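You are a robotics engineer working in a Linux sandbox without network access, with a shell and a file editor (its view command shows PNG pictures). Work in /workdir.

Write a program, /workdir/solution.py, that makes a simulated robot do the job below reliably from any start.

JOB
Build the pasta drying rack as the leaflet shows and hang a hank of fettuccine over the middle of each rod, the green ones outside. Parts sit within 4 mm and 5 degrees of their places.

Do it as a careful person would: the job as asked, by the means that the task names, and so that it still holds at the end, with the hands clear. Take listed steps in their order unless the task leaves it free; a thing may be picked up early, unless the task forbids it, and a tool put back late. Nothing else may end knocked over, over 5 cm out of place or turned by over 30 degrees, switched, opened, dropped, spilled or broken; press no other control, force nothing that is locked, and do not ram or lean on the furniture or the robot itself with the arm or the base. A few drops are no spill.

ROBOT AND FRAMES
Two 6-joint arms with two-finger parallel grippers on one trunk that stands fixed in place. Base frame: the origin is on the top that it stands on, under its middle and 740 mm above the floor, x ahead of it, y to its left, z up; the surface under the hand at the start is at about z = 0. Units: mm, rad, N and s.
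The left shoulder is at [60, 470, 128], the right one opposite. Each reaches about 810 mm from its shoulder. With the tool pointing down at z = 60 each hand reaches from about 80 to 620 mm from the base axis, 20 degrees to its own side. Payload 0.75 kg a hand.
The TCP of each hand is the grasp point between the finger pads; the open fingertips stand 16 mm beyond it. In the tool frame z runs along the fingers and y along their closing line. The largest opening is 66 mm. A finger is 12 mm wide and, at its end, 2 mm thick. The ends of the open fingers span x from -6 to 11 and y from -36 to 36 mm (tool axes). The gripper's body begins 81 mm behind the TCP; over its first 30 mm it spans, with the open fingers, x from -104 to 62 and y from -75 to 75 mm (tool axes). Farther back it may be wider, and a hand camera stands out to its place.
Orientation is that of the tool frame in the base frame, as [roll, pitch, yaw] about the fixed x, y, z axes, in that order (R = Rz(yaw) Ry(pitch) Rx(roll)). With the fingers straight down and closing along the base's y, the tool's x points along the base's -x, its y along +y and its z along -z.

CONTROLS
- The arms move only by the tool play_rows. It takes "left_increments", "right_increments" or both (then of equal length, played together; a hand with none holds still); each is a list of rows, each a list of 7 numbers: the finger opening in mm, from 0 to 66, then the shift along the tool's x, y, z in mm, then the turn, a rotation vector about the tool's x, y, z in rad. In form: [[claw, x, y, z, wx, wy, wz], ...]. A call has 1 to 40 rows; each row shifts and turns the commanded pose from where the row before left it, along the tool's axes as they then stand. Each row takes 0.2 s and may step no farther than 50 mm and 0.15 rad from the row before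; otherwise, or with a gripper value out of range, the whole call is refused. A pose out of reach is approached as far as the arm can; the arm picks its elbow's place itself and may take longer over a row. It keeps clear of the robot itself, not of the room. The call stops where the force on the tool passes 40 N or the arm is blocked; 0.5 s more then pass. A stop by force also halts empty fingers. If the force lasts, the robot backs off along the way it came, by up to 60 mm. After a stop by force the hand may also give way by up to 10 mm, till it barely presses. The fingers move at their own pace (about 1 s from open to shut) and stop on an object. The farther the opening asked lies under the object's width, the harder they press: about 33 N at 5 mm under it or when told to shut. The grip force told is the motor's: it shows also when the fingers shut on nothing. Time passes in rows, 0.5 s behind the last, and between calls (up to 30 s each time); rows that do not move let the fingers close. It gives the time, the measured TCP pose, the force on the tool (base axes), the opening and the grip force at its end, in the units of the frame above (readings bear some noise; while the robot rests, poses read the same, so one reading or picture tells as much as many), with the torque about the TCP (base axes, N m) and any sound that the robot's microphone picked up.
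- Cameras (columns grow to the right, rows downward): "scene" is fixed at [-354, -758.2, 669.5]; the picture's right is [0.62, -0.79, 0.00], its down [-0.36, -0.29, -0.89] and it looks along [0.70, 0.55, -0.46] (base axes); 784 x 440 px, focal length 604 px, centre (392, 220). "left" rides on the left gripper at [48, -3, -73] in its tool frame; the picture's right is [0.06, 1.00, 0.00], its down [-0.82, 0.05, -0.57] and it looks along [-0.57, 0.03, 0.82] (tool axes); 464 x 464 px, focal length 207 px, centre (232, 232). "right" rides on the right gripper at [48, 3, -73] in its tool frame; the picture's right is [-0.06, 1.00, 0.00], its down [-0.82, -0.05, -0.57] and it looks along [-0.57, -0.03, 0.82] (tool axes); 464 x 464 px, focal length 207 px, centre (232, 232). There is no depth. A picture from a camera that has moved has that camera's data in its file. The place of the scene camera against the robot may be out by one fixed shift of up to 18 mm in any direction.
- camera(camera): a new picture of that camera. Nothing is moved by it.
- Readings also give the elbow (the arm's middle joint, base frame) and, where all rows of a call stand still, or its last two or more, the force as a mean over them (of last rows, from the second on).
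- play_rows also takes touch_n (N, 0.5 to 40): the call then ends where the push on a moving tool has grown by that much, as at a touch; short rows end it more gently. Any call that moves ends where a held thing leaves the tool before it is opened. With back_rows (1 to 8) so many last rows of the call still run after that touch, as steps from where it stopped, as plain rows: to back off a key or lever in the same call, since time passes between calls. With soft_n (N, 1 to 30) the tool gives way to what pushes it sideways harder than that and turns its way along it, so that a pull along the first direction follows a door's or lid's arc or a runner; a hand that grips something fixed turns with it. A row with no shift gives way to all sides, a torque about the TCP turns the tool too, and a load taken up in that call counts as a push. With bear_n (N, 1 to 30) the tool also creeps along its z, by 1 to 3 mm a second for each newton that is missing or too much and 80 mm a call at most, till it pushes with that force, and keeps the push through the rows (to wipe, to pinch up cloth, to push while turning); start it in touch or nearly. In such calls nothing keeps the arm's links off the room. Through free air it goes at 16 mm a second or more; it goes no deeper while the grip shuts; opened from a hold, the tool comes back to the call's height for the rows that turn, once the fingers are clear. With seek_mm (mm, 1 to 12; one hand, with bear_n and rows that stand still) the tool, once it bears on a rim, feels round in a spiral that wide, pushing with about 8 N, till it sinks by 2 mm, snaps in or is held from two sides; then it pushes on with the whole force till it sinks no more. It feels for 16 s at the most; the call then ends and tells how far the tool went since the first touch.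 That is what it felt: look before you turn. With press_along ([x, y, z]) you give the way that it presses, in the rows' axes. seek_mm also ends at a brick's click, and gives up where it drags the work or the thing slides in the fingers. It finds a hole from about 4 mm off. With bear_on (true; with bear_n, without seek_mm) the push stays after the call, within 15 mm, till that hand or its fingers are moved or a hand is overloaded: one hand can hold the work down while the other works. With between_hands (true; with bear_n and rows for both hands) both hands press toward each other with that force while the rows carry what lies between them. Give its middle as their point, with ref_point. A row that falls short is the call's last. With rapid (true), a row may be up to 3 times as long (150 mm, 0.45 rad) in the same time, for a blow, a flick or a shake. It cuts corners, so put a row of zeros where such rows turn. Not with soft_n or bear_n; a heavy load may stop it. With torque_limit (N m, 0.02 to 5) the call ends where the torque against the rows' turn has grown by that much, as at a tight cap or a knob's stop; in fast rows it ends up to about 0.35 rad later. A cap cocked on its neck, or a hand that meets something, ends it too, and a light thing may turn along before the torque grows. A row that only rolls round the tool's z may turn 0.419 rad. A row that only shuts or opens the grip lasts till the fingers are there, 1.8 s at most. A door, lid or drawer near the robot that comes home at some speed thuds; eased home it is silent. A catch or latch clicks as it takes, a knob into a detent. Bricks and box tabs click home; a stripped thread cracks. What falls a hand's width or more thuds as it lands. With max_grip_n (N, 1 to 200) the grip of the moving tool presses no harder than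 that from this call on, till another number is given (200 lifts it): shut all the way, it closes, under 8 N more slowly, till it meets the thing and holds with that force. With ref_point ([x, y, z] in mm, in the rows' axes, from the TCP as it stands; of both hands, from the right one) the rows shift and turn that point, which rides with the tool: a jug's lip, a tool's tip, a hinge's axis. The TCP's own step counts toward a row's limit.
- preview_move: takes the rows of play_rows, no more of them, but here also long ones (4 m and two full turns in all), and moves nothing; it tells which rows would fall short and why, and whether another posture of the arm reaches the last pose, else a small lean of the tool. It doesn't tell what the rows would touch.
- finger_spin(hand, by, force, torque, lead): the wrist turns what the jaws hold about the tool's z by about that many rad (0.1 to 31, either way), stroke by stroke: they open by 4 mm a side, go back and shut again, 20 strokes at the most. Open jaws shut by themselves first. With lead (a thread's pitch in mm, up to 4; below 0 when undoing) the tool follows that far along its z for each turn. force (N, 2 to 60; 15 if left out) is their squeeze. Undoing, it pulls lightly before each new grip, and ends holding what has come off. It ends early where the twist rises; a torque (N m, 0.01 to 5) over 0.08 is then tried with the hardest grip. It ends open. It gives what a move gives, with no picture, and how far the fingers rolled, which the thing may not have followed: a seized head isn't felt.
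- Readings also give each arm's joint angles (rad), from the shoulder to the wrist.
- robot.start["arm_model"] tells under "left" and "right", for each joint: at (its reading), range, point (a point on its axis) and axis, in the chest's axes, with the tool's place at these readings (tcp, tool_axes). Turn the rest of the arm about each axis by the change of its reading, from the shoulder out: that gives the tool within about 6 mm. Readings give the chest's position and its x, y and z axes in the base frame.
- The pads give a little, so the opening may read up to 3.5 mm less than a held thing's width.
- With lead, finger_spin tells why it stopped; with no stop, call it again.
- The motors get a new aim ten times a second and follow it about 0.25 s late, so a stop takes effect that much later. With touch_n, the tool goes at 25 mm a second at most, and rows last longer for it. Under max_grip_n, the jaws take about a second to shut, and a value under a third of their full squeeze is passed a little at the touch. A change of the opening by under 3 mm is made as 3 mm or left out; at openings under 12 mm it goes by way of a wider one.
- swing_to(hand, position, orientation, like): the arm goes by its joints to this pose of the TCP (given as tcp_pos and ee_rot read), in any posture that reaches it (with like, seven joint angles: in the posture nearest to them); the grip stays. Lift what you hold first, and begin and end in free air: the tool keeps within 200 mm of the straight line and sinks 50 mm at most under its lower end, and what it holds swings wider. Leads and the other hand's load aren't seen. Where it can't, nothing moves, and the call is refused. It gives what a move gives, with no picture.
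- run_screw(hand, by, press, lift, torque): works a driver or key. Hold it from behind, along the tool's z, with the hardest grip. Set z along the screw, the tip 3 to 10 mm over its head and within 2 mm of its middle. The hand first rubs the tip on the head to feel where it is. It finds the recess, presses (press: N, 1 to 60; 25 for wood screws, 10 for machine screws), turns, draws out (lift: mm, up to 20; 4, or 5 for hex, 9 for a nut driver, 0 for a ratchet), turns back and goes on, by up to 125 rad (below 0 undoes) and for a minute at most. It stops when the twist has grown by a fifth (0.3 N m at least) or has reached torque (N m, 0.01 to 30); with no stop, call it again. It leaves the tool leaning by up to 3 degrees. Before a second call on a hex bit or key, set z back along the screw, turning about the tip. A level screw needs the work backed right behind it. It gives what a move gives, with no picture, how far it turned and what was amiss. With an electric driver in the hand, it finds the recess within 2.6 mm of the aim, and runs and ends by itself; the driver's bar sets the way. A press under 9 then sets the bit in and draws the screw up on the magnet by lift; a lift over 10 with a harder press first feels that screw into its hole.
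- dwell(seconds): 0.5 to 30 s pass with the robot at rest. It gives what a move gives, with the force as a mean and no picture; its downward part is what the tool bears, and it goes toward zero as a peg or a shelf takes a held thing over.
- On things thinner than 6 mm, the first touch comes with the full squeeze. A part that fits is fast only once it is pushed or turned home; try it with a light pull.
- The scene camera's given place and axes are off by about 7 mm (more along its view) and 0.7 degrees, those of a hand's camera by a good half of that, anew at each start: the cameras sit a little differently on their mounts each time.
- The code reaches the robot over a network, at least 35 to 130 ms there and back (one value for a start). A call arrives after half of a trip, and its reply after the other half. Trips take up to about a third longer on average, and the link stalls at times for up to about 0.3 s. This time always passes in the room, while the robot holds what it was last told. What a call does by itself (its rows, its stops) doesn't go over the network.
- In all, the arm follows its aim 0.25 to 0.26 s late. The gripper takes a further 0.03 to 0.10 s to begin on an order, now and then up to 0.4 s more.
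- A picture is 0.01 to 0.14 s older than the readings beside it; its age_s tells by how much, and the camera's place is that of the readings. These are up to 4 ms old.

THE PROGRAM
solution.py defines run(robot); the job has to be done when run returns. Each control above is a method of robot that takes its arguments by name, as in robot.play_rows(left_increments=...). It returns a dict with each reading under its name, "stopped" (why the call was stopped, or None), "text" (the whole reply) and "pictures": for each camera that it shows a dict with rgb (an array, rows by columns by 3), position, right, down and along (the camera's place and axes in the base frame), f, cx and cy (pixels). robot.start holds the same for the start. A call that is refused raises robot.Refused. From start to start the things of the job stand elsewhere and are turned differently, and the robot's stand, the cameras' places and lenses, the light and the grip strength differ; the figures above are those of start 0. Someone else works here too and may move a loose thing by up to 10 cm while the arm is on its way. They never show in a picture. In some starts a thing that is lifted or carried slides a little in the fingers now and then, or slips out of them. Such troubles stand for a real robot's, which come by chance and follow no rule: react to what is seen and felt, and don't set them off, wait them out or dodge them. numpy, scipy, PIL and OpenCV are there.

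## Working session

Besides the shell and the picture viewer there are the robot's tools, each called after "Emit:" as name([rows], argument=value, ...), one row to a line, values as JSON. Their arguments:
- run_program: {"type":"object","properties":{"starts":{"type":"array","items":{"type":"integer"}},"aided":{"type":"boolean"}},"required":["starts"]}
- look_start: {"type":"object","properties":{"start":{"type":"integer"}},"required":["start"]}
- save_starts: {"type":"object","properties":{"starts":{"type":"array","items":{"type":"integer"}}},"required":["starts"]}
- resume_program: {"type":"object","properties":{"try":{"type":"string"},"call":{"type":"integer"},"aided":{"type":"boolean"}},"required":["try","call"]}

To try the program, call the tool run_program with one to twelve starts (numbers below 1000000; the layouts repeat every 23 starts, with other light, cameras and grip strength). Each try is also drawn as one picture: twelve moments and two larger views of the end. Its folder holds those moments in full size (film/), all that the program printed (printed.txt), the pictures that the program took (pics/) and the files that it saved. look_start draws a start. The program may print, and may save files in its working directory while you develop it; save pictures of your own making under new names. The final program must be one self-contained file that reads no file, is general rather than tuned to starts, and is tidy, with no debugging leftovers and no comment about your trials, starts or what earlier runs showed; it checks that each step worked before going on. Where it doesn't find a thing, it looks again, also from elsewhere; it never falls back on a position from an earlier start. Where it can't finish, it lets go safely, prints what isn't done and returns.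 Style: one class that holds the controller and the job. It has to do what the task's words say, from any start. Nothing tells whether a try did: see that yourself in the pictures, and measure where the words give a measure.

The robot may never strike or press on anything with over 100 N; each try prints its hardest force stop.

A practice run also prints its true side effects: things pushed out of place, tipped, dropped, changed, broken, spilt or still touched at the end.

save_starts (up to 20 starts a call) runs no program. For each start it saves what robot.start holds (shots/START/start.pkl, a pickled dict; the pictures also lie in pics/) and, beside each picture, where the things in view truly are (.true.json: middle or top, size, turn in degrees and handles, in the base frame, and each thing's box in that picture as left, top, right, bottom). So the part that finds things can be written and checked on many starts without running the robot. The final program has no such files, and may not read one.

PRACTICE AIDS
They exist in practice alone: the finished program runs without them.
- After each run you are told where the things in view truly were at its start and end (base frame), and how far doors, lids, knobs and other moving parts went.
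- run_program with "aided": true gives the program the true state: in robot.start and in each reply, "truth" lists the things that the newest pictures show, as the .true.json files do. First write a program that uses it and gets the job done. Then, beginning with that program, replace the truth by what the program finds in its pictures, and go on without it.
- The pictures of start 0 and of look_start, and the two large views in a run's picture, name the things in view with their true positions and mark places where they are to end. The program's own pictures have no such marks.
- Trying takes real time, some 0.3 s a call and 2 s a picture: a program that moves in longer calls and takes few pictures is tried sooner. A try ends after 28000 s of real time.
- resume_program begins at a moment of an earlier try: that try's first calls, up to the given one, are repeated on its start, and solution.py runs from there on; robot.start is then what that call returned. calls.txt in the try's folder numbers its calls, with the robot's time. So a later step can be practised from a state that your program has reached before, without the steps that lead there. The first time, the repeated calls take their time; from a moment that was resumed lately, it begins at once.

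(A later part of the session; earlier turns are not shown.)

```bash
cd /workdir && cat src/g_job.py; cat tb.py bench.py vw.py
```

```text
    # ------------------------------------------------------------ picking up

    @staticmethod
    def confirm(part, least):
        """Makes sure that the last picture showed a part where it was expected."""
        if part.quality is not None and part.quality < least - 0.08 * part.failures:
            part.lost = True
            part.failures += 1
            raise Trouble(f"the {part.kind} is not where it was")

    def pick(self, stance):
        hand, part, grip, lift = stance.hand, stance.part, stance.grip, stance.part.lift
        part.bad_grips.append((hand, grip))
        self.make_way(hand, stance.postures)
        hand.claw, hand.grip = grip.opening, grip
        self.go(hand, stance.postures[1])
        self.look(hand)
        self.confirm(part, 0.5)
        self.glide(hand, self.where(part) @ grip.tool @ shift(-22 * Z))
        self.look(hand)
        self.confirm(part, 0.5)
        self.settle(hand, self.where(part) @ grip.tool, 1.5)
        self.set_fingers(hand, 0.0, max_grip_n=FITS[part.kind].grip)
        if not self.grips(hand):
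            part.lost = True
            raise Trouble(f"the fingers have missed the {part.kind}")
        T = self.where(part)
        self.reset(part, T, spread(T, 1.2, 0.8, 2, 2), hand)
        self.glide(hand, shift(lift * Z) @ self.tool(hand), 12)
        part.bad_grips.pop()
        self.look(hand)

    def fetch(self, seat):
        """Picks up a part for a seat, in a grip that suits the seat or else a stop on the way."""
        parts, solids = self.candidates(seat.kind)
        picks = self.picks(parts)
        plan = self.cheapest(picks, self.places(self.choices(seat.kind), seat, solids)) or self.detour(picks, seat, solids)
        if plan is None:
            for part in parts:
                part.lost = True
            raise Trouble(f"no grip takes a {seat.kind} to its place")
        self.pick(plan.pick)

    # ------------------------------------------------------------ putting in place

    def aim(self, place, height):
        """The pose of a part on its way into its seat."""
        return over(place.seat.kind, self.seat_pose(place.seat), height, place.swing)

    def carry(self, hand, T, pace=14.0, free=True, points=None):
        """Glides with the load to pose T; gives how far its tips, or other points that matter more,
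        are then from there, in the axes of T."""
        points = FITS[hand.load.kind].tips if points is None else points
        hand.focus = points.mean(0)
        self.glide(hand, T @ inverse(hand.load.pose), pace, free)
        return apply(inverse(T) @ self.where(hand.load), points) - points

    def look_both(self, hand, watched):
        self.look(hand)
        if watched:
            self.look(self.other(hand))

    def bring(self, place):
        """Carries the part over its seat."""
        self.make_way(place.hand, place.postures)
        self.go(place.hand, place.postures[2])
        self.look(place.hand)
        for support in place.seat.supports:
            self.confirm(support.part, 0.6)

    def watch(self, place):
        """Turns the other hand's camera on a seat, for a hank across its rod; tells whether it has a view."""
        hand, other, fit, T = place.hand, self.other(place.hand), FITS[place.seat.kind], self.seat_pose(place.seat)
        if place.seat.kind.endswith("hank"):
            beside = T[:3, 0] * (1 if T[:3, 0] @ self.tool(hand)[:3, 2] > 0 else -1)
            targets = apply(T, np.array([60 * Z])) + 50 * beside
        else:
            mouth = apply(T, fit.tips) + fit.depth * Z
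            targets, beside = np.vstack([mouth + 4 * Z, mouth + 30 * Z]), self.camera(hand)[:3, 3] - mouth[0]
        q = self.viewpoint(other, targets, self.swept_balls(hand, place.postures, place.grip.opening), beside)
        other.claw = 66.0
        if q is None or not self.travel(other, q):
            return False
        self.look(other)
        return True

    def hover(self, place, T, watched):
        self.carry(place.hand, T)
        self.look_both(place.hand, watched)
        for support in place.seat.supports:
            self.confirm(support.part, 0.5)

    def enter_straight(self, place, watched, attempt):
        """Lines the part up just over its seat and lowers it; tells whether it has entered."""
        hand, fit = place.hand, FITS[place.seat.kind]
        aside = shift(self.random.normal(size=3) * [1, 1, 0] * fit.play * (attempt > 2))
        self.hover(place, self.aim(place, fit.depth + 12), watched)
        for height in (6, 4, 3, 2.5, 2):
            miss = self.carry(hand, aside @ self.aim(place, fit.depth + height))
            if norm(miss[:, :2], axis=1).max() < fit.play and height < 5:
                break
        return self.carry(hand, aside @ self.aim(place, fit.depth - 7), 6, free=False)[:, 2].max() < 3.3

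    def enter_tilted(self, place, watched, attempt):
        """A post fits too tightly to be aimed in. So it is tilted, set down with its low corner inside
        the hole, slid into the hole's corner and stood upright. Tells whether it has entered."""
        hand, fit = place.hand, FITS["post"]

        def tilted(way, angle, aside, height):
            foot = self.aim(place, fit.depth + height) @ shift(fit.tips[0] + aside * way)
            return foot @ motion(np.r_[0 * Z, np.cross(Z, way) * angle * DEG]) @ shift(-fit.tips[0])

        def effort(way):
            q = solve(hand.shoulder, tilted(way, 7, 0, 10) @ inverse(hand.load.pose))
            return np.inf if q is None else strain(q) + 0.3 * attempt * self.random.random()

        way = min((rot_z(turn * DEG)[:, 0] for turn in (45, 135, 225, 315)), key=effort)
        self.hover(place, tilted(way, 7, -3.5, 12), watched)
        for height in (7, 6, 5):
            if norm(self.carry(hand, tilted(way, 7, -3.5, height))[0, :2]) < 1.2:
                break
        for step in ((7, -3.5, -3), (7, 5, -4), (3, 4, -7)):
            self.carry(hand, tilted(way, *step), 6, free=False)
        return self.carry(hand, tilted(way, 0, 1.5, -9), 6, free=False)[0, 2] < 4.5

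    def off_middle(self, place):
        """How far along its rod, or along the rack, a held part is from its aim."""
        pivot = apply(self.where(place.hand.load), FITS[place.seat.kind].pivot)
        return abs(apply(inverse(self.seat_pose(place.seat)), pivot)[0])

    def centre(self, place, heights, tolerance):
        """Corrects a loose-fitting part's place along the rack, once at each height at the most."""
        for height in heights:
            self.carry(place.hand, self.aim(place, height), points=FITS[place.seat.kind].pivot[None])
            if self.off_middle(place) < tolerance:
                break

    def ease_home(self, place, start, watched, short=3.0):
        """Lowers a part that has entered its seat, centring a loose-fitting one by sight;
        tells whether it has come within `short` of its end."""
        hand, fit = place.hand, FITS[place.seat.kind]
        end, loose = place.grip.drop + fit.end, fit.play > 1
        for height in np.linspace(start, end + 4, int(start / 30) + 2)[1:]:
            self.carry(hand, self.aim(place, height), free=False)
        if loose:
            self.look_both(hand, watched)
            self.centre(place, end + np.array([3.5, 3, 2.5, 2]), 0.6)
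        self.carry(hand, self.aim(place, end), 8, free=False)
        self.jostle()
        self.look_both(hand, watched)
        above = apply(self.where(hand.load), fit.tips) - apply(self.aim(place, max(end, 0)), fit.tips)
        if above[:, 2].max() >= short:
            return False
        if loose and self.off_middle(place) > 1.2:
            self.centre(place, [end + 0.5] * 4, 0.8)
        return True

    def lower(self, place):
        """Lowers the part into its seat; where it lands beside the opening, it is lifted and lined up again.
        The other camera helps, with a rod only at the second try; tells whether it has.
        A rod that sticks in its notches a second time is left to sink by itself."""
        fit, watched, rod = FITS[place.seat.kind], False, place.seat.kind == "rod"
        enter = self.enter_tilted if place.seat.kind == "post" else self.enter_straight
        for attempt in range(6):
            if attempt == rod:
                watched = self.watch(place)
            if enter(place, watched, attempt) and self.ease_home(place, fit.depth - 7, watched, 7 if rod and attempt else 3):
                return watched
            self.jostle()
        raise Trouble(f"the {place.seat.kind} does not go into its place")

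    def release(self, hand, T, ground):
        """Opens the hand, takes the part to rest at pose T, and backs off."""
        part = hand.load
        self.set_fingers(hand, hand.grip.opening)
        self.reset(part, T, spread(T, 2, 2, 1.5, 2), ground=ground)
        self.glide(hand, self.tool(hand) @ shift(-BACK_OFF * Z))

    def leave_seated(self, hand, seat, watched):
        part = hand.load
        self.release(hand, self.seat_pose(seat), self.base)
        part.lift = FITS[part.kind].rise
        if seat is self.target:
            part.seat, seat.part = seat, part
        self.jostle()
        self.look_both(hand, watched)
        self.confirm(part, 0.5)

    def insert(self, place):
        part = place.hand.load
        part.pose = part.pose @ inverse(place.twin)
        self.transform(part.slot, adjoint(place.twin), 0)
        self.bring(place)
        self.leave_seated(place.hand, place.seat, self.lower(place))

    def adjust(self, seat):
        """Grips a hank, or the rod under one, that is off the middle and slides it there, if a hand can reach it."""
        seat.part.lift = 4
        stance = min(self.picks([seat.part]), key=lambda stance: stance.cost + self.crowding(stance), default=None)
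        if stance and np.isfinite(stance.crowding):
            self.target = seat
            self.pick(stance)
            stance.seat, stance.swing = seat, np.zeros(2)
            watched = self.watch(stance)
            self.ease_home(stance, 6, watched)
            self.leave_seated(stance.hand, seat, watched)

    def set_down(self, place):
        hand = place.hand
        self.make_way(hand, place.postures)
        self.go(hand, place.postures[2])
        self.look(hand)
        for height in (12, 4, -2):
            self.carry(hand, shift(height * Z) @ place.pose, 10, free=height > 0)
        self.release(hand, place.pose, self.ground_at(place.pose))
        self.look(hand)

    def as_held(self, hand):
        """The stance in which a hand really holds its load."""
        grip = Record(**{**vars(hand.grip), "tool": inverse(hand.load.pose), "least": -1.5})
        return Record(hand=hand, grip=grip, pose=self.where(hand.load), cost=0, crowding=0)

    def deliver(self, hand, seat):
        """Takes a hand's load to its seat, or to a stop if the grip does not suit the seat."""
        held, solids = self.as_held(hand), self.solids(but=[hand.load])
        plan = self.cheapest([held], self.places([(hand, held.grip)], seat, solids)) or self.detour([held], seat, solids)
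        if plan is None:
            self.put_aside(hand)
        elif plan.place.seat:
            self.insert(plan.place)
        else:
            self.set_down(plan.place)

    def put_aside(self, hand):
        """Sets a hand's load down on any free spot."""
        held, solids = self.as_held(hand), self.solids(but=[hand.load])
        stances = (self.stance(hand, held.grip, T, shift(LIFT * Z) @ T, solids) for T in self.free_spots(hand.load.kind, solids))
        plan = self.cheapest([held], list(islice(filter(None, stances), 40)))
        if plan is None:
            raise Trouble(f"there is no place to set the {hand.load.kind} down")
        self.set_down(plan.place)

    # ------------------------------------------------------------ checking and going on

    def error_of(self, seat):
        """How far a part is from its place, as seen from the base and from the parts under it; a degree counts as 0.65 mm."""
        goal, home, T = self.seat_pose(seat), self.base.pose @ seat.home, self.where(seat.part)
        error = apply(inverse(goal), T[:3, 3])
        if FITS[seat.kind].play > 1:
            error[0] = abs(error[0]) + abs(apply(inverse(goal), home[:3, 3])[0])
        return max(norm(error), 0.65 * turn_between(seat.kind, goal, T) / DEG)

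    def bears_part(self, seat):
        return any(other.part and support is seat for step in self.steps for other in step for support in other.supports)

    def sits_well(self, seat):
        return self.error_of(seat) < (3.1 if self.bears_part(seat) else 2.6)

    def inspect(self, hand, seats):
        """Looks at seated parts from two sides, and has one that sits badly put right; tells whether there was one."""
        views = []
        for _ in range(2):
            self.overlook(hand, np.mean([self.seat_pose(seat)[:3, 3] for seat in seats], axis=0), 170, views, self.base.pose[:3, 0])
        for seat in seats:
            if not self.sits_well(seat) and seat.redone < 3:
                seat.redone += 1
                if seat.kind.endswith("hank") or self.bears_part(seat):
                    self.adjust(seat)
                else:
                    seat.part.seat = seat.part = None
                return True
        return False

    def open_seats(self):
        """The seats that are left in the first step that isn't done."""
        return next(filter(None, ([seat for seat in step if seat.part is None] for step in self.steps)), [])

    def advance(self):
        """Does the next thing that the job needs; tells whether it is complete."""
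        loaded = next((hand for hand in self.hands if hand.load), None)
        for part in self.parts:
            part.lost = part.lost or (part.doubts > 2 and not part.holder and part.kind != "leaflet")
        lost = [part for part in self.parts if part.lost and part.searches < 4 and (not loaded or part is self.base or part.seat)]
        seats = self.open_seats()
        if lost:
            self.find(max(lost, key=lambda part: part.shape.girth))
        elif loaded and (loaded.load.doubts >= 5 or not any(seat is self.target for seat in seats)):
            self.put_aside(loaded)
        elif loaded:
            self.deliver(loaded, self.target)
            if self.target.part and not self.sits_well(self.target):
                self.inspect(loaded, [self.target])
        elif seats:
            if not any(seat is self.target for seat in seats):
                self.target = self.choose_seat(seats)
            self.fetch(self.target)
        else:
            nearest = min(self.hands, key=lambda hand: norm(hand.shoulder - self.base.pose[:3, 3]))
            return not self.inspect(nearest, sum(self.steps[2:], []))
        return False

    def recover(self):
        """After trouble: finds out what the hands still hold, and takes them out of the work."""
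        self.floor = 0.0
        for hand in self.hands:
            part = hand.load
            if part:
                self.read(self.robot.dwell(seconds=1.0))
                if not self.grips(hand):
                    self.reset(part, self.where(part), self.leeway(part))
                    part.lost = True
            if not hand.load and not hand.claw:
                self.set_fingers(hand, hand.grip.opening)
            self.withdraw(hand, self.tool(hand)[2, 3] + 40)
        self.jostle()

    def attempt(self, action, *arguments):
        """Runs a step and gives its result, or prints why it failed and gives None."""
        try:
            return action(*arguments) or False
        except (Trouble, self.robot.Refused) as trouble:
            print(f"Trouble: {trouble}")
            return None

    def work(self):
        """Works through the steps for as long as there is headway."""
        most, idle = 0, 0
        while idle < 30:
            complete = self.attempt(self.advance)
            if complete:
                return
            if complete is None:
                self.attempt(self.recover)
            filled = sum(seat.part is not None for step in self.steps for seat in step)
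            most, idle = max(most, filled), 0 if filled > most else idle + 1

    def run(self):
        if any(self.attempt(self.survey, missing) is not None for missing in (2, 2, 3, 3)):
            self.work()
        for hand in self.hands:
            if hand.load:
                self.attempt(self.put_aside, hand)
        for hand in self.hands:
            self.attempt(self.park, hand)
        left = [f"a {seat.kind} is {'not quite in its place' if seat.part else 'not placed'}"
                for step in self.steps for seat in step if not (seat.part and self.error_of(seat) < 4)]
        if not self.steps:
            print("Not done: the parts were not found, and nothing has been built.")
        else:
            print("Not done: " + "; ".join(left) + "." if left else "The rack is built and the pasta hangs on it.")
"benchmark of the first sighting of a tray"
from vw import *
import glob
def cases():
    f='tb.pkl'
    if os.path.exists(f): return pickle.load(open(f,'rb'))
    out=[]
    for d in sorted(glob.glob('runs/02[679]*')+glob.glob('runs/03[01]*')):
        run=d[5:];L=[l.split() for l in open(d+'/log.txt')];P,_,_=pics(run)
        looks=[(int(w[0]),w[2]) for w in L if w[1]=='look' and int(w[0])<24]
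        for n,hand in looks[2:]:
            b,h=load(run,n)
            if any(p.finder is h for p in b.parts): continue
            v=make_view(P[n]);v.eye=b.eyes[-1];b.mask_robot(v,h)
            out.append((run,n,'rod tray' if hand=='l' else 'pasta tray',P[n],v.eye.pose,v.depth.astype(np.float16),np.array([330,.6*h.shoulder[1],0])))
    pickle.dump(out,open(f,'wb'));return out
def view_of(c):
    v=make_view(c[3]);v.eye=Record(pose=c[4]);v.depth=c[5].astype(np.float32);v.rgb=c[3]['rgb'];return v
if __name__=='__main__':
    C=cases();print(len(C));k=int(sys.argv[1])
    for c in C[k::2]:
        v=view_of(c);t=time.time();F=[rack.search_tray.__globals__['_st'](c[2],v,c[6],np.random.default_rng(s)) for s in range(3)]
        print(c[0],c[1],c[2][0],*['%.2f/%.2f/%.2f'%(f.merit,f.quality,f.kit) for f in F],ypr(max(F,key=lambda f:f.merit+f.kit).pose),'%.1f'%((time.time()-t)/3),flush=True)
"replays the logged searches; prints the old and the new verdicts"
from vw import *
import re
for run,kind,calls,reach,verdict,rest in finds(sys.argv[1]):
    if len(sys.argv)>2 and not re.search(sys.argv[2],f'{kind} {calls[0]} {reach}'): continue
    b,V=views_of(run,calls)
    lost=[p for p in b.parts if p.kind==kind and p.lost] or sorted([p for p in b.parts if p.kind==kind],key=lambda p:norm(b.where(p)[:3,3]-np.array(re.findall(r'\((-?\d+),(-?\d+),(-?\d+)',rest)[0],float)))
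    t=time.time();r=RackBuilder.recognise(b,lost[0],V,reach);f=LAST[0]
    print(run,kind,calls[0],reach,verdict,rest,'->',r,'%.2f/%.2f'%(f.merit,f.quality),ypr(f.pose),'%.1fs'%(time.time()-t),flush=True)
"rebuilds the views of logged looks"
from snap import *
def views_of(run,calls):
    P,log,_=pics(run);B,_=load(run,calls[-1]);out=[]
    for i,n in enumerate(calls):
        b,h=load(run,n);v=make_view(P[n]);v.eye=b.eyes[-1];v.rgb=P[n]['rgb'];b.mask_robot(v,h)
        if len(calls)-i<=4: v.eye=B.eyes[i-len(calls)]
        out.append(v)
    return B,out
def draw(views,kind,poses,f='v/a.jpg',z=1.0):
    ims=[]
    for v in views:
        im=cv2.resize(v.rgb,None,fx=z,fy=z)
        for T,c in zip(poses,[(0,255,255),(255,0,0),(255,0,255),(0,0,255)]):
            M=inverse(v.eye.pose)@T;p,_,_=edge_samples(v,MODELS[kind],M,(),3)
            for u in project(v,apply(M,p))*z: cv2.circle(im,(int(u[0]+.5),int(u[1]+.5)),0,c,-1)
        ims.append(im)
    cv2.imwrite(f,np.hstack(ims)[...,::-1])
def finds(pattern):
    "(run, kind, look calls, reach, verdict, line, truths after) of each logged search"
    import glob,re
    for f in sorted(glob.glob(f'runs/{pattern}/log.txt')):
        looks=[];on=False
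        for l in open(f):
            w=l.split()
            if w[1]=='FIND': looks=[];on=True
            if w[1]=='look': looks.append(int(w[0]))
            m=re.search(r'recognise (\D+) (\d+) (True|False) (.*)',l)
            if m and on: yield f[5:-8],m[1],looks[-3:],int(m[2]),m[3],m[4]
            if w[1] in('found','TROUBLE'): on=False
if __name__=='__main__':
    for x in finds(sys.argv[1]): print(*x)
```

```bash
cd /workdir && cat src/b_arm.py; cat dev.py; cat solution_dev.py; cat build.sh final.sh
```

```text
# ---------------------------------------------------------------- the arms

UPPER_ARM = np.array([59.55, 0, 300])
FOREARM, HAND = 300.0, 199.72
JOINT_AXES = (Z, Y, Y, Z, Y, Z)
JOINT_TURNS = (rot_z, rot_y, rot_y, rot_z, rot_y, rot_z)
JOINT_LOW = np.array([-1.29, -1.5, 0.45, -2.9, 0.3, -2.9])
JOINT_HIGH = np.array([1.29, 1.17, 2.85, 2.9, 2.0, 2.9])


def chain(shoulder, q):
    """The tool's pose, the joints' axes and places, and the links' orientations."""
    R, p = np.eye(3), shoulder
    axes, places, links = [], [], []
    for turn, axis, angle, link in zip(JOINT_TURNS, JOINT_AXES, q, (0 * Z, UPPER_ARM, 0 * Z, FOREARM * Z, 0 * Z, HAND * Z)):
        axes.append(R @ axis)
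        places.append(p)
        R = R @ turn(angle)
        p = p + R @ link
        links.append(R)
    return pose(R, p), np.array(axes), np.array(places), links


def forward(shoulder, q):
    return chain(shoulder, q)[0]


def joint_twists(shoulder, q):
    _, axes, places, _ = chain(shoulder, q)
    return np.vstack([np.cross(places, axes).T, axes.T])


def tool_twists(shoulder, q):
    return adjoint(inverse(forward(shoulder, q))) @ joint_twists(shoulder, q)


def gravity_torques(shoulder, q):
    """Roughly the torque (N m) that the arm's own weight puts on each joint."""
    T, axes, places, _ = chain(shoulder, q)
    weights = ((2, 8.0, (places[1] + places[2]) / 2), (4, 9.0, (places[2] + places[4]) / 2),
               (6, 8.0, (places[4] + T[:3, 3]) / 2))
    return sum((np.arange(6) < joints) * -force * np.cross(axes, at - places)[:, 2]
               for joints, force, at in weights) / 1000


def solve(shoulder, T, overrun=0.0):
    """Joint angles (elbow up, wrist bent down) for a tool pose, or None if out of reach.
    A joint that would pass its end by less than `overrun` stays at that end."""
    wrist = T[:3, 3] - HAND * T[:3, 2] - shoulder
    upper, lean = norm(UPPER_ARM), np.arctan2(UPPER_ARM[0], UPPER_ARM[2])
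    cosine = (wrist @ wrist - upper ** 2 - FOREARM ** 2) / (2 * upper * FOREARM)
    if abs(cosine) > 1:
        return None
    bend, waist = np.arccos(cosine), np.arctan2(wrist[1], wrist[0])
    lift = (np.arctan2(norm(wrist[:2]), wrist[2]) - lean
            - np.arctan2(FOREARM * np.sin(bend), upper + FOREARM * cosine))
    W = (rot_z(waist) @ rot_y(lift + bend + lean)).T @ T[:3, :3]
    q = np.array([waist, lift, bend + lean, np.arctan2(W[1, 2], W[0, 2]),
                  np.arccos(np.clip(W[2, 2], -1, 1)), np.arctan2(W[2, 1], -W[2, 0])])
    within = np.clip(q, JOINT_LOW, JOINT_HIGH)
    return within if np.abs(q - within).max() <= overrun else None


def strain(q):
    """Zero in an easy posture; grows near full stretch, a straight wrist and the joints' ends."""
    room = np.minimum(q - JOINT_LOW, JOINT_HIGH - q) / [0.1, 0.2, 0.45, 0.5, 0.55, 0.4]
    return np.square(np.maximum(1 - room, 0)).sum()


def beads(a, b, radius, end_radius=None):
    """Balls (x, y, z, radius) strung from a to b."""
    a, b = np.r_[a, radius], np.r_[b, end_radius or radius]
    return np.linspace(a, b, int(norm(b[:3] - a[:3]) / (0.55 * (a[3] + b[3]))) + 2)


def finger_balls():
    rows = []
    for z, x0, x1, gap, radius in ((14.7, -3.5, 5, 0, 1.3), (11, -4, 5, 0.4, 1.8), (6, -5, 5, 0.9, 2.7),
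                                   (0, -6, 5, 1.5, 3.8), (-8, -7.5, 6, 2.3, 5.4), (-18, -9, 7.5, 3.3, 7.4),
                                   (-31, -11, 11, 4.6, 10), (-47, -15, 17, 6, 12), (-66, -10, 11, 7, 12)):
        rows.append(beads((x0, gap + radius, z), (x1, gap + radius, z), radius))
    return np.vstack(rows)


FINGER_BALLS = finger_balls()
BODY_BALLS = np.vstack([beads((x, -63, -90), (x, 63, -90), 13) for x in (-5, 8)]
                       + [beads((25, 0, -86), (51, 0, -83), 8, 13)]
                       + [beads((-40, y, -122), (-86, y, -120), 21) for y in (-8, 8)]
                       + [beads((0, y, -125), (0, y, -200), 30) for y in (-8, 8)])
TRUNK_BALLS = beads((0, 0, 10), (-25, 0, 170), 62, 45)


def gripper_balls(opening):
    finger = FINGER_BALLS + [0, opening / 2, 0, 0]
    return np.vstack([finger, finger * [1, -1, 1, 1], BODY_BALLS])


def moved(T, balls):
    return np.c_[apply(T, balls[:, :3]), balls[:, 3]]


def link_balls(shoulder, q):
    _, _, places, links = chain(shoulder, q)
    knee = shoulder + links[1][:, 2] * UPPER_ARM[2]
    return np.vstack([beads(shoulder, knee, 38), beads(knee, places[2], 48), beads(places[2], places[4], 40)])


def foot_balls(shoulder):
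    plate = [[*(shoulder[:2] + at), 0, 25] for at in circle(85.0, sides=20)]
    return np.vstack([beads(shoulder * [1, 1, 0.2], shoulder, 68, 60), plate])


def part_balls(shape):
    """Small balls along the edges of a shape's boxes, for the clearance of a carried part."""
    corners = [np.meshgrid(*[np.linspace(lo + 1, hi - 1, int((hi - lo) / 11) + 2) for lo, hi in b.T]) for b in shape.boxes]
    points = np.vstack([np.stack(c, -1).reshape(-1, 3) for c in corners])
    points = points[np.unique(np.rint(points / 7), axis=0, return_index=True)[1]]
    return np.c_[points, np.ones(len(points))]


def gap_between(balls, others):
    d = np.square(balls[:, :3]).sum(1)[:, None] + np.square(others[:, :3]).sum(1) - 2 * balls[:, :3] @ others[:, :3].T
    return (np.sqrt(np.maximum(d, 0)) - balls[:, 3:] - others[:, 3]).min()


def gap_to_solids(balls, solids, far=60.0):
    """The least gap between the balls and the (boxes, pose) solids, up to `far`."""
    gap = far
    for boxes, T in solids:
        local = (balls[:, :3] - T[:3, 3]) @ T[:3, :3]
        outside = np.maximum(boxes[:, 0].min(0) - local, local - boxes[:, 1].max(0)).max(1) - balls[:, 3]
        near = outside < gap
        if near.any():
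            gap = min(gap, (distance(boxes, local[near]) - balls[near, 3]).min())
    return gap


# ---------------------------------------------------------------- grasps

def grasp(point, turn, lean, flip, width, spare, cost, depth=8.0, roll=0.0, drop=0.0):
    """A grasp in the part's axes. The tool comes from above, turned about the part's z and
    leaning about its closing line; `point` lies `depth` beyond the TCP, between the fingertips."""
    R = rot_x(roll * DEG) @ rot_z(turn * DEG) @ rot_y((180 - lean) * DEG) @ rot_z(flip * np.pi)
    return Record(tool=pose(R, point) @ shift(-depth * Z), width=width, opening=min(width + spare, 66.0),
                  depth=depth, cost=cost, drop=drop, least=1.0)


def list_grasps(kind):
    ways = [(lean, flip) for lean in (0, 15, 30, 45, 60, 75, 90) for flip in (0, 1)]
    found = []
    if kind == "post":
        for lean, flip in ways:
            for z in {0: (55,), 15: (55,), 30: (45, 30), 45: (30, 5), 60: (20, -15), 75: (10, -20), 90: (10, -20)}[lean]:
                found += [grasp(z * Z, turn, lean, flip, 22, 20, abs(lean - 45) / 60 + 0.3 * flip + z / 100, 7)
                          for turn in (0, 90, 180, 270)]
            found += [grasp(10 * Z, turn, lean, flip, 22, 14, 2.5 + 0.3 * flip, 11) for turn in (0, 90, 180, 270) if lean > 30]
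    elif kind == "bar":
        for lean, flip in ways[:10]:
            found += [grasp(3 * Z, turn, lean, flip, 24, 16, lean / 60 + 0.3 * flip) for turn in (90, 270)]
            found += [grasp(10 * Z, turn, lean, flip, 47, 7, 0.8 + lean / 60 + 0.3 * flip, 10) for turn in (0, 180)]
    elif kind == "rod":
        for lean, flip in ways[:10]:
            found += [grasp(0 * Z, turn, lean, flip, 12, 16, (lean + abs(roll)) / 60 + 0.3 * flip, 6, roll)
                      for turn in (0, 180) for roll in (-30, -15, 0, 15, 30)]
            found += [grasp(x * X, turn, lean, flip, 12, 16, 12 + lean / 60 + 0.3 * flip, 6) for turn in (0, 180) for x in (-54, 54)]
            found += [grasp(0 * Z, turn, lean, flip, 12, 12, 2.5 + lean / 60 + 0.3 * flip, 11) for turn in (0, 180)]
    else:
        for lean, flip in ways:
            found += [grasp(z * Z, turn, lean, flip, 22, 14, abs(lean - 15) / 90 + 0.3 * flip + (z - 30) / 15)
                      for turn in (0, 180) for z in (30, 40)]
            found += [grasp(51 * Z, turn, lean, flip, 50, 16, 5 + lean / 90 + 0.3 * flip, 10, drop=9.5)
                      for turn in (90, 270)]
    return found


def twins(kind):
    """The turns that map a part onto itself."""
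    turns = [rot_z(a * DEG) for a in range(0, 360, {"post": 90, "pasta tray": 90, "leaflet": 360}.get(kind, 180))]
    if kind == "rod":
        turns = [R @ rot_x(a * DEG) for R in turns for a in range(-60, 61, 15)]
    return [pose(R) for R in turns]


def turn_between(kind, A, B):
    """The angle between two poses of a part; a rod's roll does not count."""
    return np.arccos(min(abs(A[:3, 0] @ B[:3, 0]), 1)) if kind == "rod" else norm(twist_between(A, B)[3:])


def is_clear(kind, grip):
    """Whether the open hand can reach that grasp without touching the part itself."""
    return all(gap_to_solids(moved(grip.tool @ shift(-back * Z), gripper_balls(grip.opening)),
                             [(MODELS[kind].boxes, np.eye(4))]) > 1 for back in (0, 20))


GRASPS = {kind: [grip for grip in list_grasps(kind) if is_clear(kind, grip)]
          for kind in ("post", "bar", "rod", "yellow hank", "green hank")}
BACK_OFF, LIFT = 50.0, 40.0


def fitting(tips, pivot, depth, rise, play, end, slack, grip=200, swings=((0, 0),)):
    """How a part goes into its seat. It is clear of it at height `rise`; its `tips` enter at `depth`, if
    within `play` of the opening; it is let go at height `end`, and may then shift and turn about its `pivot`
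    by `slack` (mm and degrees). A hank may come in swung about its rod, by so many degrees at first and at last."""
    return Record(tips=np.array(tips, float), pivot=pivot * Z, depth=depth, rise=rise, play=play, end=end,
                  slack=np.diag(np.square(np.multiply(slack, [1, 1, 1, DEG, DEG, DEG]))), grip=grip, swings=np.array(swings) * DEG)


HANK_SWINGS = [(0, 0)] + [(s * first, s * last) for s in (1, -1) for first, last in ((18, 0), (35, 0), (35, 10))]
HANK_FIT = fitting([-55 * Z], HANK_ARCH, 108, 120, 3.0, 1.5, (2.2, 2.0, 1.0, 1.5, 0.6, 1.5), 5, HANK_SWINGS)
FITS = {"post": fitting([-97 * Z], -97, 20, 48, 0.5, -2.5, (0.3, 0.3, 0.3, 1.0, 0.8, 1)),
        "bar": fitting([-13 * Z], -13, 28, 52, 0.8, -2.5, (2.0, 2.6, 0.6, 1.5, 1.2, 1.8)),
        "rod": fitting([95 * X, -95 * X], 0, 12, 36, 1.6, 0, (2.0, 2.4, 1.5, 1, 1, 1)),
        "yellow hank": HANK_FIT, "green hank": HANK_FIT}


def over(kind, seated, height, swing):
    """A part's pose on its way in, at that height over its seated pose."""
    angle = np.interp(height, (5, FITS[kind].rise), swing[::-1])
    return seated @ pose(rot_x(angle), HANK_ARCH * Z) @ shift((height - HANK_ARCH) * Z)
"development harness: logging, truth, overlays"
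import sys,pickle,time,copy,os
sys.path.insert(0,'/workdir')
from rack import *
import rack
np.set_printoptions(precision=2,suppress=True,linewidth=200)
KIND={'drying rack base':'base','rack post':'post','notched arm':'bar','drying rod':'rod','egg fettuccine hank':'yellow hank','spinach fettuccine hank':'green hank','pasta tray':'pasta tray','rod tray':'rod tray'}
class Tap:
    def __init__(s,robot): s.r=robot;s.start=robot.start;s.n=0;s.log=[];s.last=robot.start;s.Refused=robot.Refused;s.t=0
    def __getattr__(s,name):
        f=getattr(s.r,name)
        def call(**k):
            r=f(**k);s.n+=1;s.last=r;s.t=r.get('time',s.t)
            s.log.append((s.n,name,k,{a:b for a,b in r.items() if a not in('pictures',)}))
            if r.get('stopped') or 'sound' in r['text'] or 'thud' in r['text']: print('  !!',s.n,name,r.get('stopped'),[l for l in r['text'].split('\n') if 'sound' in l or 'thud' in l])
            return r
        return call
def overlay(b,view,hand,rgb,z=2):
    im=cv2.resize((255*(rgb/255.)**.8).astype(np.uint8),None,fx=z,fy=z,interpolation=cv2.INTER_CUBIC)
    for part,fit in view.fits:
        if fit is None: continue
        M=inverse(view.eye.pose)@b.where(part);U=(project(view,apply(M,fit.points))+.5)*z-.5
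        for u,a in zip(U,fit.agree): cv2.circle(im,(int(round(u[0]*16)),int(round(u[1]*16))),14,(0,255,255) if a>.5 else (255,0,0),-1,cv2.LINE_AA,4)
        cv2.putText(im,'%.2f'%fit.quality,tuple(U.mean(0).astype(int).tolist()),0,.5,(255,255,255),1)
    return im
def snapshot(b):
    memo={id(m):k for k,m in MODELS.items()};memo[id(b.robot)]=0
    return copy.deepcopy({k:v for k,v in vars(b).items() if k not in('robot','snaps','verbose','logf','survey','todo')},memo)
def restore(b,s):
    vars(b).update(copy.deepcopy(s))
    for p in b.parts: p.shape=MODELS[p.kind]
def describe(s):
    U=s.pose@s.grip.tool
    return f"{s.hand.name[0]} w{s.grip.width} l{np.degrees(np.arccos(-U[2,2])):.0f}{'f' if U[2,0]>.01 else ''} c{s.cost:.1f}+{s.crowding:.1f} at {s.pose[:3,3].round()}"
def ypr(T): return '(%.0f,%.0f,%.0f y%.0f t%.0f)'%(*T[:3,3],np.degrees(np.arctan2(T[1,0],T[0,0])),np.degrees(tilt_of(T)))
class Dev(RackBuilder):
    def __init__(s,robot): s.logf=open('log.txt','w',1);super().__init__(Tap(robot))
    def say(s,*a): print(s.robot.n,*a,file=s.logf)
    def look(s,hand,*a,**k):
        snap=snapshot(s);v=super().look(hand,*a,**k);n=s.robot.n
        os.makedirs('ov',exist_ok=True);cv2.imwrite(f'ov/{n:03d}.jpg',overlay(s,v,hand,s.robot.last['pictures'][hand.name]['rgb'])[...,::-1],[1,88])
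        pickle.dump((hand.name,snap,snapshot(s)),open(f'ov/{n:03d}.pkl','wb'))
        s.say(f'  look {hand.name[0]}',' '.join(f"{p.kind[:2]}{'*' if p.holder else ''}{int(f.quality*100)}/{f.count}" for p,f in v.fits if f and f.count>=12))
        s.note_truth();return v
    def note_truth(s):
        seen=s.robot.__dict__.setdefault('seen',[])
        for t in s.robot.last.get('truth',[]):
            c=np.array(t['centre'],float)
            if not any(n==t['name'] and norm(c-d)<2.5 for n,d in seen):
                if not any(h.load and KIND.get(t['name'])==h.load.kind and norm(s.where(h.load)[:3,3]-c)<9 for h in s.hands) and s.steps:
                    s.say('     truth',t['name'],t['centre'],t.get('yaw'),t.get('tilt'))
                seen.append((t['name'],c))
    def judge(s):
        T={}
        for c in('scene','left','right'):
            for t in s.robot.camera(camera=c).get('truth',[]): T[t['name'],tuple(t['centre'])]=t
        base=[t for t in T.values() if t['name']=='drying rack base']
        if not base: return
        B=pose(rot_z(base[0]['yaw']*DEG),base[0]['centre']);out=[]
        homes={'post':[(95,0,89)],'bar':[(95,0,170)],'rod':[(0,30,177),(0,80,177)],'yellow hank':[(0,30,131)],'green hank':[(0,80,131)]}
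        for t in sorted(T.values(),key=lambda t:t['name']):
            k=KIND.get(t['name'])
            if k in homes:
                p=np.abs(apply(inverse(B),np.array(t['centre'],float)));a=(t['yaw']-base[0]['yaw']+45)%90-45
                out.append('%s%.0f/%d/%d'%(k[:2],min(norm(p-h) for h in homes[k]),abs(a),t['tilt']*(k!='rod')))
        print('JUDGE',*out);s.say('JUDGE',*out)
    def carry(s,hand,T,*a,**k):
        m=super().carry(hand,T,*a,**k);D=inverse(s.seat_pose(s.target))@s.where(hand.load);tips=FITS[hand.load.kind].tips
        s.say('  at',*(apply(D,tips)-tips).round(1),'miss',m.mean(0).round(1),'F',np.round(s.robot.last[hand.name+'_ft_force']));return m
    def adjust(s,seat): s.say('ADJUST',(twist_between(s.seat_pose(seat),s.where(seat.part))*[1,1,1,57,57,57]).round(1));print(s.robot.n,'adjust',seat.kind);super().adjust(seat)
    def pick(s,st):
        s.say('PICK',st.part.kind,describe(st),'t',s.robot.t,'cpu %.0f'%time.process_time());super().pick(st)
        s.say('held',st.hand.width,(twist_between(inverse(st.grip.tool),st.part.pose)*[1,1,1,57,57,57]).round(1))
    def insert(s,st): s.say('INSERT' if st.seat is s.target else 'STAGE-IN-SEAT',describe(st),'swing',(st.swing/DEG).round());super().insert(st)
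    def leave_seated(s,h,seat,w):
        part=h.load;super().leave_seated(h,seat,w)
        s.say('END',(twist_between(s.seat_pose(seat),s.where(part))*[1,1,1,57,57,57]).round(1),ypr(s.where(part)))
    def set_down(s,st): s.say('SETDOWN',describe(st),ypr(st.pose));print(s.robot.n,'setdown',st.hand.load.kind);super().set_down(st)
    def find(s,p): s.say('FIND',p.kind,ypr(s.where(p)));print(s.robot.n,'find',p.kind);super().find(p);s.say('found',ypr(s.where(p)))
    def inspect(s,h,seats):
        r=super().inspect(h,seats)
        s.say('INSPECT',*[(twist_between(s.seat_pose(t),s.where(t.part))*[1,1,1,57,57,57]).round(1) if t.part else 'redo' for t in seats])
        if any(t.part is None for t in seats): print(s.robot.n,'redo')
        return r
    def recognise(s,p,views,reach):
        r=super().recognise(p,views,reach);f=LAST[0];s.say('  recognise',p.kind,reach,r,'%.2f/%.2f'%(f.merit,f.quality),ypr(f.pose));return r
    def survey(s,*a):
        super().survey(*a)
        s.say('SURVEY',*[p.kind[:2]+ypr(s.where(p))+'L'*p.lost for p in s.parts])
    def attempt(s,action,*a):
        def f(*a):
            try: return action(*a)
            except Trouble as e: s.say('TROUBLE',e);print(s.robot.n,end=' ');raise
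        return super().attempt(f,*a)
    def save(s): pickle.dump((s.robot.log,{}),open('dev.pkl','wb'));s.say('DONE t',s.robot.t,'cpu %.0f'%time.process_time())
    @classmethod
    def resume(c,robot,run,call):
        s=c.__new__(c);s.robot=Tap(robot);s.robot.n=call;s.logf=open('log.txt','w',1)
        restore(s,pickle.load(open(f'/workdir/runs/{run}/ov/{call:03d}.pkl','rb'))[2]);s.survey=lambda *a:None
        return s
LAST=[None]
def _keep(f):
    def g(*a,**k): LAST[0]=f(*a,**k);return LAST[0]
    return g
rack.search=_keep(rack.search)
_st=rack.search_tray
def _st2(*a):
    f=_st(*a);print('  tray',f.kind,'%.2f %.2f'%(f.merit,f.kit),ypr(f.pose),file=open('log2.txt','a'));return f
rack.search_tray=_st2
def guarded(b,job):
    import traceback
    try: job(b)
    except Exception: traceback.print_exc(file=sys.stdout)
    b.save()
def full(b): b.run();b.judge()
def down(az,lean,p): return pose(rot_z(az*DEG)@rot_y((180-lean)*DEG),p)
def extra(r): return ' | '.join(l for l in r['text'].split('\n') if not l.startswith(('time','left_','right_','chest','left j','right j')))
def pics(run):
    "call number -> picture dict"
    import glob,json
    from PIL import Image
    log,snaps=pickle.load(open(f'/workdir/runs/{run}/dev.pkl','rb'))
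    fs=[f for f in sorted(glob.glob(f'/workdir/runs/{run}/pics/*.png')) if '/000_' not in f]
    ns=[n for n,name,k,r in log if name=='camera'][-len(fs):]
    class P(dict):
        def __missing__(s,n):
            f=fs[ns.index(n)];return dict(json.load(open(f[:-3]+'json')),rgb=np.array(Image.open(f).convert('RGB')))
    return P(),log,snaps
class Faulty(Dev):
    "lets go of chosen parts on purpose, to practise the recovery"
    plans=[]
    def __init__(s,robot):
        super().__init__(robot);n=os.path.getsize('/workdir/counter');open('/workdir/counter','a').write('x')
        s.todo=list(s.plans[n%len(s.plans)]);print('plan',s.todo)
    def fault(s,when,hand):
        f=(when,hand.load.kind)
        if f in s.todo:
            s.todo.remove(f);s.say('FAULT',f);print(s.robot.n,'FAULT',f);hand.claw=hand.grip.width+5
            s.robot.play_rows(**{hand.name+'_increments':[[float(hand.claw),0,0,0,0,0,0]]});s.set_fingers(hand,0.0)
    def pick(s,st): super().pick(st);s.fault('lift',st.hand)
    def bring(s,place): super().bring(place);s.fault('over',place.hand)
    def inspect(s,h,seats):
        if len(seats)>4:
            for i,seat in enumerate(s.steps[2]):
                if ('adjust',i) in s.todo: s.todo.remove(('adjust',i));s.adjust(seat);return True
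        return super().inspect(h,seats)
class Dropper(Dev):
    "lets parts fall here and there, and saves views with the truth"
    def truth_of(s,part):
        T=[np.array(t['centre'],float) for c in('scene',) for t in s.robot.camera(camera=c).get('truth',[]) if KIND.get(t['name'])==part.kind]+s.seen_truth(part)
        others=[s.where(p)[:3,3] for p in s.parts if p.kind==part.kind and p is not part]
        return max(T,key=lambda c:min(norm(c-o) for o in others),default=None)
    def seen_truth(s,part): return [np.array(t['centre'],float) for n,name,k,r in s.robot.log[-8:] for t in r.get('truth',[]) if KIND.get(t['name'])==part.kind]
    def drop(s,kind,rng):
        s.target=seat=next(t for step in s.steps for t in step if t.kind==kind)
        parts=[p for p in s.parts if p.kind==kind and not p.lost and not hasattr(p,'fell')]
        plan=s.cheapest(s.picks(parts),s.places(s.choices(kind),seat,s.solids(but=parts)))
        if not plan: return
        s.pick(plan.pick);hand=plan.pick.hand;part=hand.load;part.fell=True
        if rng.random()<.6:
            gap=s.clearance_now(hand)
            for _ in range(30):
                d=(s.base.pose[:3,3]-s.where(part)[:3,3])*[1,1,0]*rng.uniform(.1,1.1)+np.r_[rng.normal(size=2)*30,rng.uniform(0,60)]
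                q=solve(hand.shoulder,shift(d)@s.tool(hand))
                if q is not None and gap(q)>15: s.go(hand,q);break
        s.say('DROP',kind,ypr(s.where(part)));s.set_fingers(hand,hand.grip.opening);s.recover();s.robot.dwell(seconds=1.)
        for _ in range(2):
            if part.lost: s.attempt(s.find,part)
            c=s.truth_of(part);s.say('TRUTH',kind,c);ok=c is not None and not part.lost and norm(s.where(part)[:3,3]-c)<25
            print(s.robot.n,kind,'OK' if ok else 'MISS',ypr(s.where(part)),c)
        if not ok and c is not None: s.reset(part,shift(c),np.eye(6));part.searches=0;s.attempt(s.find,part)
    def run(s):
        rng=np.random.default_rng()
        s.survey(2)
        for kind in rng.permutation(['post','post','rod','rod','bar','yellow hank','green hank']):
            if s.attempt(s.drop,str(kind),rng) is None:
                s.attempt(s.recover)
                for h in s.hands:
                    if h.load: s.attempt(s.put_aside,h)
import sys;sys.path.insert(0,'/workdir')
from dev import *
def run(robot): guarded(Dev(robot),full)
cd /workdir && cat src/*.py > rack.py; python3 -c "import rack"
cd /workdir && sh build.sh && { cat rack.py; printf '\n\ndef run(robot):\n    RackBuilder(robot).run()\n'; } > solution.py && python3 -c "import solution"
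```

```bash
cd /workdir && sh build.sh && (python3 tb.py 0 > o1.txt & python3 tb.py 1 > o2.txt; wait); cat o1.txt o2.txt
```

```text
79
026_start31 5 r 1.14/0.82/1.03 1.14/0.82/1.04 1.13/0.83/1.07 (333,146,-5 y-91 t6) 1.6
026_start36 5 r 1.25/0.86/1.14 1.26/0.86/1.15 1.25/0.86/1.14 (342,257,8 y-84 t3) 1.8
026_start37 5 r 1.23/0.84/1.16 1.23/0.83/1.15 1.23/0.83/1.15 (330,245,2 y-93 t3) 1.9
026_start38 5 r 1.28/0.88/1.15 1.28/0.88/1.15 1.28/0.88/1.15 (348,228,17 y-92 t5) 1.8
026_start39 5 r 1.22/0.85/1.12 1.21/0.84/1.12 1.21/0.84/1.12 (337,252,2 y-91 t1) 1.8
026_start39 16 p 1.21/0.81/1.11 1.22/0.82/1.11 1.22/0.82/1.11 (329,-344,9 y-92 t1) 1.8
026_start40 14 p 1.14/0.74/1.06 1.13/0.73/1.06 1.15/0.75/1.06 (289,-323,-2 y-89 t6) 1.8
026_start58 14 p 1.22/0.82/1.11 1.22/0.82/1.11 1.22/0.82/1.12 (316,-311,6 y-93 t2) 1.9
027_start41 11 r 1.22/0.82/1.17 1.12/0.75/0.80 1.15/0.79/0.75 (321,177,1 y-90 t5) 1.8
027_start41 14 r 1.25/0.88/1.17 1.25/0.88/1.17 1.25/0.88/1.17 (331,179,13 y-91 t3) 1.7
027_start42 5 r 1.19/0.86/1.00 1.20/0.86/0.98 1.18/0.85/0.66 (334,194,5 y-89 t5) 1.7
027_start43 5 r 1.10/0.82/1.10 1.14/0.81/1.03 0.00/0.75/0.76 (330,131,-0 y-91 t4) 1.5
027_start44 5 r 1.26/0.86/1.11 1.21/0.82/1.10 1.26/0.86/1.11 (331,250,7 y-89 t1) 1.8
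027_start45 5 r 1.20/0.85/1.08 1.27/0.87/1.16 1.26/0.86/1.16 (346,271,-0 y-83 t2) 1.8
027_start47 5 r 1.18/0.78/1.07 1.18/0.78/1.06 1.18/0.78/1.06 (323,222,12 y-90 t6) 1.8
027_start51 5 r 1.26/0.86/1.10 1.26/0.86/1.09 1.17/0.81/1.07 (327,241,8 y-88 t2) 1.7
027_start61 5 r 1.25/0.85/1.11 1.26/0.86/1.11 1.25/0.85/1.12 (350,232,22 y-92 t2) 1.7
029_start102 5 r 1.13/0.84/1.01 1.26/0.86/1.11 1.26/0.86/1.12 (334,242,9 y-92 t2) 1.7
029_start104 5 r 1.26/0.86/1.15 1.26/0.86/1.15 1.26/0.86/1.14 (341,255,6 y-84 t2) 1.8
029_start105 5 r 1.26/0.86/1.13 1.02/0.79/1.07 1.14/0.83/0.96 (344,255,9 y-84 t3) 1.8
029_start112 5 r 1.10/0.78/0.94 0.00/0.78/0.74 1.10/0.80/0.91 (332,134,25 y-92 t7) 1.5
029_start112 16 p 1.21/0.81/1.05 1.19/0.79/1.03 1.21/0.81/1.03 (337,-409,9 y-93 t2) 1.7
030_start115 7 r 1.18/0.79/1.14 1.22/0.82/1.14 1.22/0.82/1.14 (346,178,9 y-88 t4) 1.9
030_start115 18 p 1.23/0.83/1.21 1.24/0.84/1.21 1.25/0.85/1.21 (327,-372,12 y-93 t2) 1.9
030_start116 7 r 1.20/0.80/0.98 1.20/0.80/0.98 1.20/0.80/0.99 (307,240,-1 y-90 t3) 1.9
030_start117 5 r 1.23/0.83/1.21 1.23/0.84/1.21 1.24/0.84/1.21 (336,258,5 y-91 t2) 1.8
030_start117 16 p 1.19/0.79/1.19 1.19/0.79/1.19 1.18/0.78/1.19 (322,-322,13 y-88 t2) 1.9
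030_start118 7 r 1.15/0.81/1.10 1.16/0.82/1.10 1.16/0.82/1.10 (324,197,6 y-92 t1) 1.9
030_start118 18 p 1.18/0.78/1.17 1.07/0.73/1.17 1.10/0.80/1.14 (332,-362,17 y-90 t5) 1.9
030_start119 14 p 1.22/0.82/1.10 1.23/0.83/1.09 1.22/0.82/1.09 (332,-322,11 y-86 t2) 1.9
030_start120 14 p 1.29/0.89/1.09 1.29/0.89/1.10 1.29/0.89/1.10 (349,-339,17 y-89 t5) 1.9
031_start121 5 r 1.19/0.82/1.14 1.21/0.83/1.13 1.08/0.68/0.75 (340,257,6 y-92 t2) 1.8
031_start122 5 r 1.20/0.83/0.94 1.20/0.83/1.01 1.20/0.80/1.00 (319,125,13 y-94 t3) 1.7
031_start122 16 p 1.20/0.80/0.79 1.11/0.71/0.82 1.20/0.80/0.79 (325,-391,9 y-103 t2) 1.7
031_start123 5 r 1.17/0.77/1.12 1.11/0.75/1.12 1.11/0.75/1.12 (330,143,8 y-90 t2) 1.6
031_start123 16 p 1.16/0.76/0.79 1.18/0.78/0.79 1.19/0.79/0.79 (325,-415,-2 y-94 t8) 1.7
031_start124 5 r 1.25/0.85/1.13 1.24/0.84/1.13 1.25/0.85/1.13 (336,249,7 y-88 t2) 1.8
031_start124 16 p 1.24/0.84/0.95 1.24/0.84/0.95 1.24/0.84/0.94 (328,-348,8 y-87 t3) 1.9
031_start125 14 p 1.18/0.78/1.01 1.06/0.66/1.02 1.15/0.75/0.81 (327,-344,8 y-93 t1) 1.8
031_start126 5 r 1.11/0.71/0.76 1.23/0.84/1.11 1.05/0.65/0.75 (342,252,8 y-91 t1) 1.8
79
026_start31 14 p 1.15/0.75/1.00 1.16/0.76/1.00 1.14/0.74/1.00 (317,-418,8 y-91 t4) 1.9
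026_start36 14 p 1.26/0.86/0.87 1.16/0.76/0.86 1.16/0.76/0.86 (328,-354,7 y-89 t2) 1.8
026_start37 14 p 1.18/0.78/1.02 1.23/0.83/1.04 1.23/0.83/1.04 (330,-332,7 y-89 t0) 1.8
026_start38 14 p 1.16/0.76/0.78 1.12/0.72/1.12 1.15/0.75/0.75 (343,-318,22 y-89 t7) 1.9
026_start39 14 p 1.10/0.70/0.66 1.17/0.77/0.99 1.11/0.71/0.67 (325,-344,9 y-93 t1) 1.9
026_start40 5 r 1.21/0.84/1.08 1.20/0.82/1.16 1.24/0.84/1.15 (338,267,2 y-89 t3) 1.8
026_start58 5 r 1.27/0.87/1.15 1.27/0.87/1.16 1.27/0.87/1.15 (341,255,5 y-84 t2) 1.8
027_start41 5 r 1.17/0.85/0.97 1.17/0.85/1.04 1.16/0.84/0.68 (331,182,4 y-90 t6) 1.7
027_start41 12 p 1.04/0.68/0.59 1.04/0.67/0.69 1.04/0.68/0.58 (314,-386,19 y-91 t7) 1.5
027_start41 23 p 1.15/0.75/0.96 1.13/0.73/0.91 1.16/0.76/0.96 (309,-397,11 y-92 t3) 1.8
027_start42 14 p 1.17/0.77/0.92 1.18/0.78/0.85 1.18/0.78/0.93 (315,-385,8 y-91 t2) 1.7
027_start43 14 p 1.16/0.76/1.00 1.16/0.76/1.00 1.17/0.77/1.00 (343,-415,11 y-93 t2) 1.8
027_start44 14 p 1.13/0.73/0.98 1.12/0.72/0.98 1.13/0.73/0.71 (338,-323,19 y-94 t8) 1.9
027_start45 14 p 1.20/0.80/0.99 1.20/0.80/0.99 1.15/0.75/0.99 (335,-345,9 y-96 t1) 1.8
027_start47 14 p 1.22/0.82/1.11 1.23/0.83/1.11 1.22/0.82/1.11 (350,-319,17 y-89 t3) 1.8
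027_start51 14 p 1.20/0.80/1.14 1.19/0.79/1.13 1.20/0.80/1.13 (355,-335,19 y-89 t5) 1.8
027_start61 14 p 1.25/0.85/1.15 1.25/0.85/1.15 1.25/0.85/1.15 (340,-318,16 y-89 t4) 1.8
029_start102 14 p 1.17/0.77/0.96 1.17/0.77/0.97 1.11/0.71/0.63 (327,-344,10 y-94 t1) 1.8
029_start104 14 p 1.20/0.80/1.15 1.20/0.80/1.15 1.21/0.81/1.13 (311,-319,5 y-93 t1) 1.9
029_start105 14 p 1.27/0.87/0.88 1.26/0.86/0.89 1.26/0.86/0.88 (327,-352,5 y-89 t3) 1.8
029_start112 14 p 1.19/0.79/0.58 1.19/0.79/0.58 1.19/0.79/0.59 (342,-416,8 y-95 t6) 1.5
030_start115 5 r 1.21/0.81/1.17 1.21/0.81/1.18 1.22/0.82/1.18 (356,187,14 y-87 t6) 1.7
030_start115 16 p 1.20/0.80/1.08 1.20/0.80/1.09 1.20/0.80/0.98 (331,-372,5 y-92 t6) 1.9
030_start116 5 r 1.19/0.80/1.02 1.11/0.73/1.02 1.14/0.74/1.02 (318,227,10 y-90 t5) 1.8
030_start116 16 p 1.23/0.83/1.15 1.24/0.84/1.15 1.23/0.83/1.15 (345,-325,12 y-89 t3) 1.9
030_start117 14 p 1.21/0.81/1.15 1.19/0.79/1.15 1.21/0.81/1.15 (320,-335,6 y-88 t1) 1.9
030_start118 5 r 1.10/0.83/1.15 1.12/0.85/1.15 1.11/0.84/1.15 (327,196,-1 y-92 t3) 1.8
030_start118 16 p 1.06/0.68/1.03 1.08/0.69/1.11 1.07/0.69/1.11 (321,-363,-3 y-89 t4) 2.0
030_start119 5 r 1.10/0.71/0.82 1.21/0.83/1.20 1.16/0.76/0.78 (327,239,10 y-93 t2) 1.8
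030_start120 5 r 1.14/0.80/0.90 1.23/0.83/1.09 1.22/0.82/1.08 (332,242,9 y-88 t3) 1.9
030_start120 16 p 1.16/0.76/1.20 1.14/0.74/1.20 1.15/0.75/1.20 (325,-345,-0 y-88 t5) 1.9
031_start121 14 p 1.26/0.86/0.92 1.26/0.86/0.94 1.26/0.86/0.87 (328,-324,15 y-94 t1) 1.9
031_start122 7 r 1.28/0.88/1.18 1.28/0.88/1.18 1.28/0.88/1.18 (318,132,7 y-94 t2) 1.8
031_start122 18 p 1.17/0.77/1.21 1.18/0.78/1.21 1.19/0.79/1.21 (340,-402,15 y-104 t2) 1.9
031_start123 7 r 1.22/0.82/1.14 1.26/0.86/1.14 1.26/0.86/1.14 (333,142,9 y-91 t1) 1.8
031_start123 18 p 1.23/0.83/1.20 1.24/0.84/1.20 1.25/0.85/1.20 (339,-430,16 y-92 t2) 1.8
031_start124 14 p 1.20/0.80/0.81 1.21/0.81/0.83 1.20/0.80/0.81 (323,-341,9 y-87 t2) 1.8
031_start125 5 r 1.25/0.86/1.17 1.22/0.84/1.15 1.22/0.84/1.15 (338,242,7 y-92 t3) 1.7
031_start125 16 p 1.19/0.80/1.11 1.19/0.80/1.11 1.20/0.80/1.11 (332,-342,11 y-93 t2) 1.8
```

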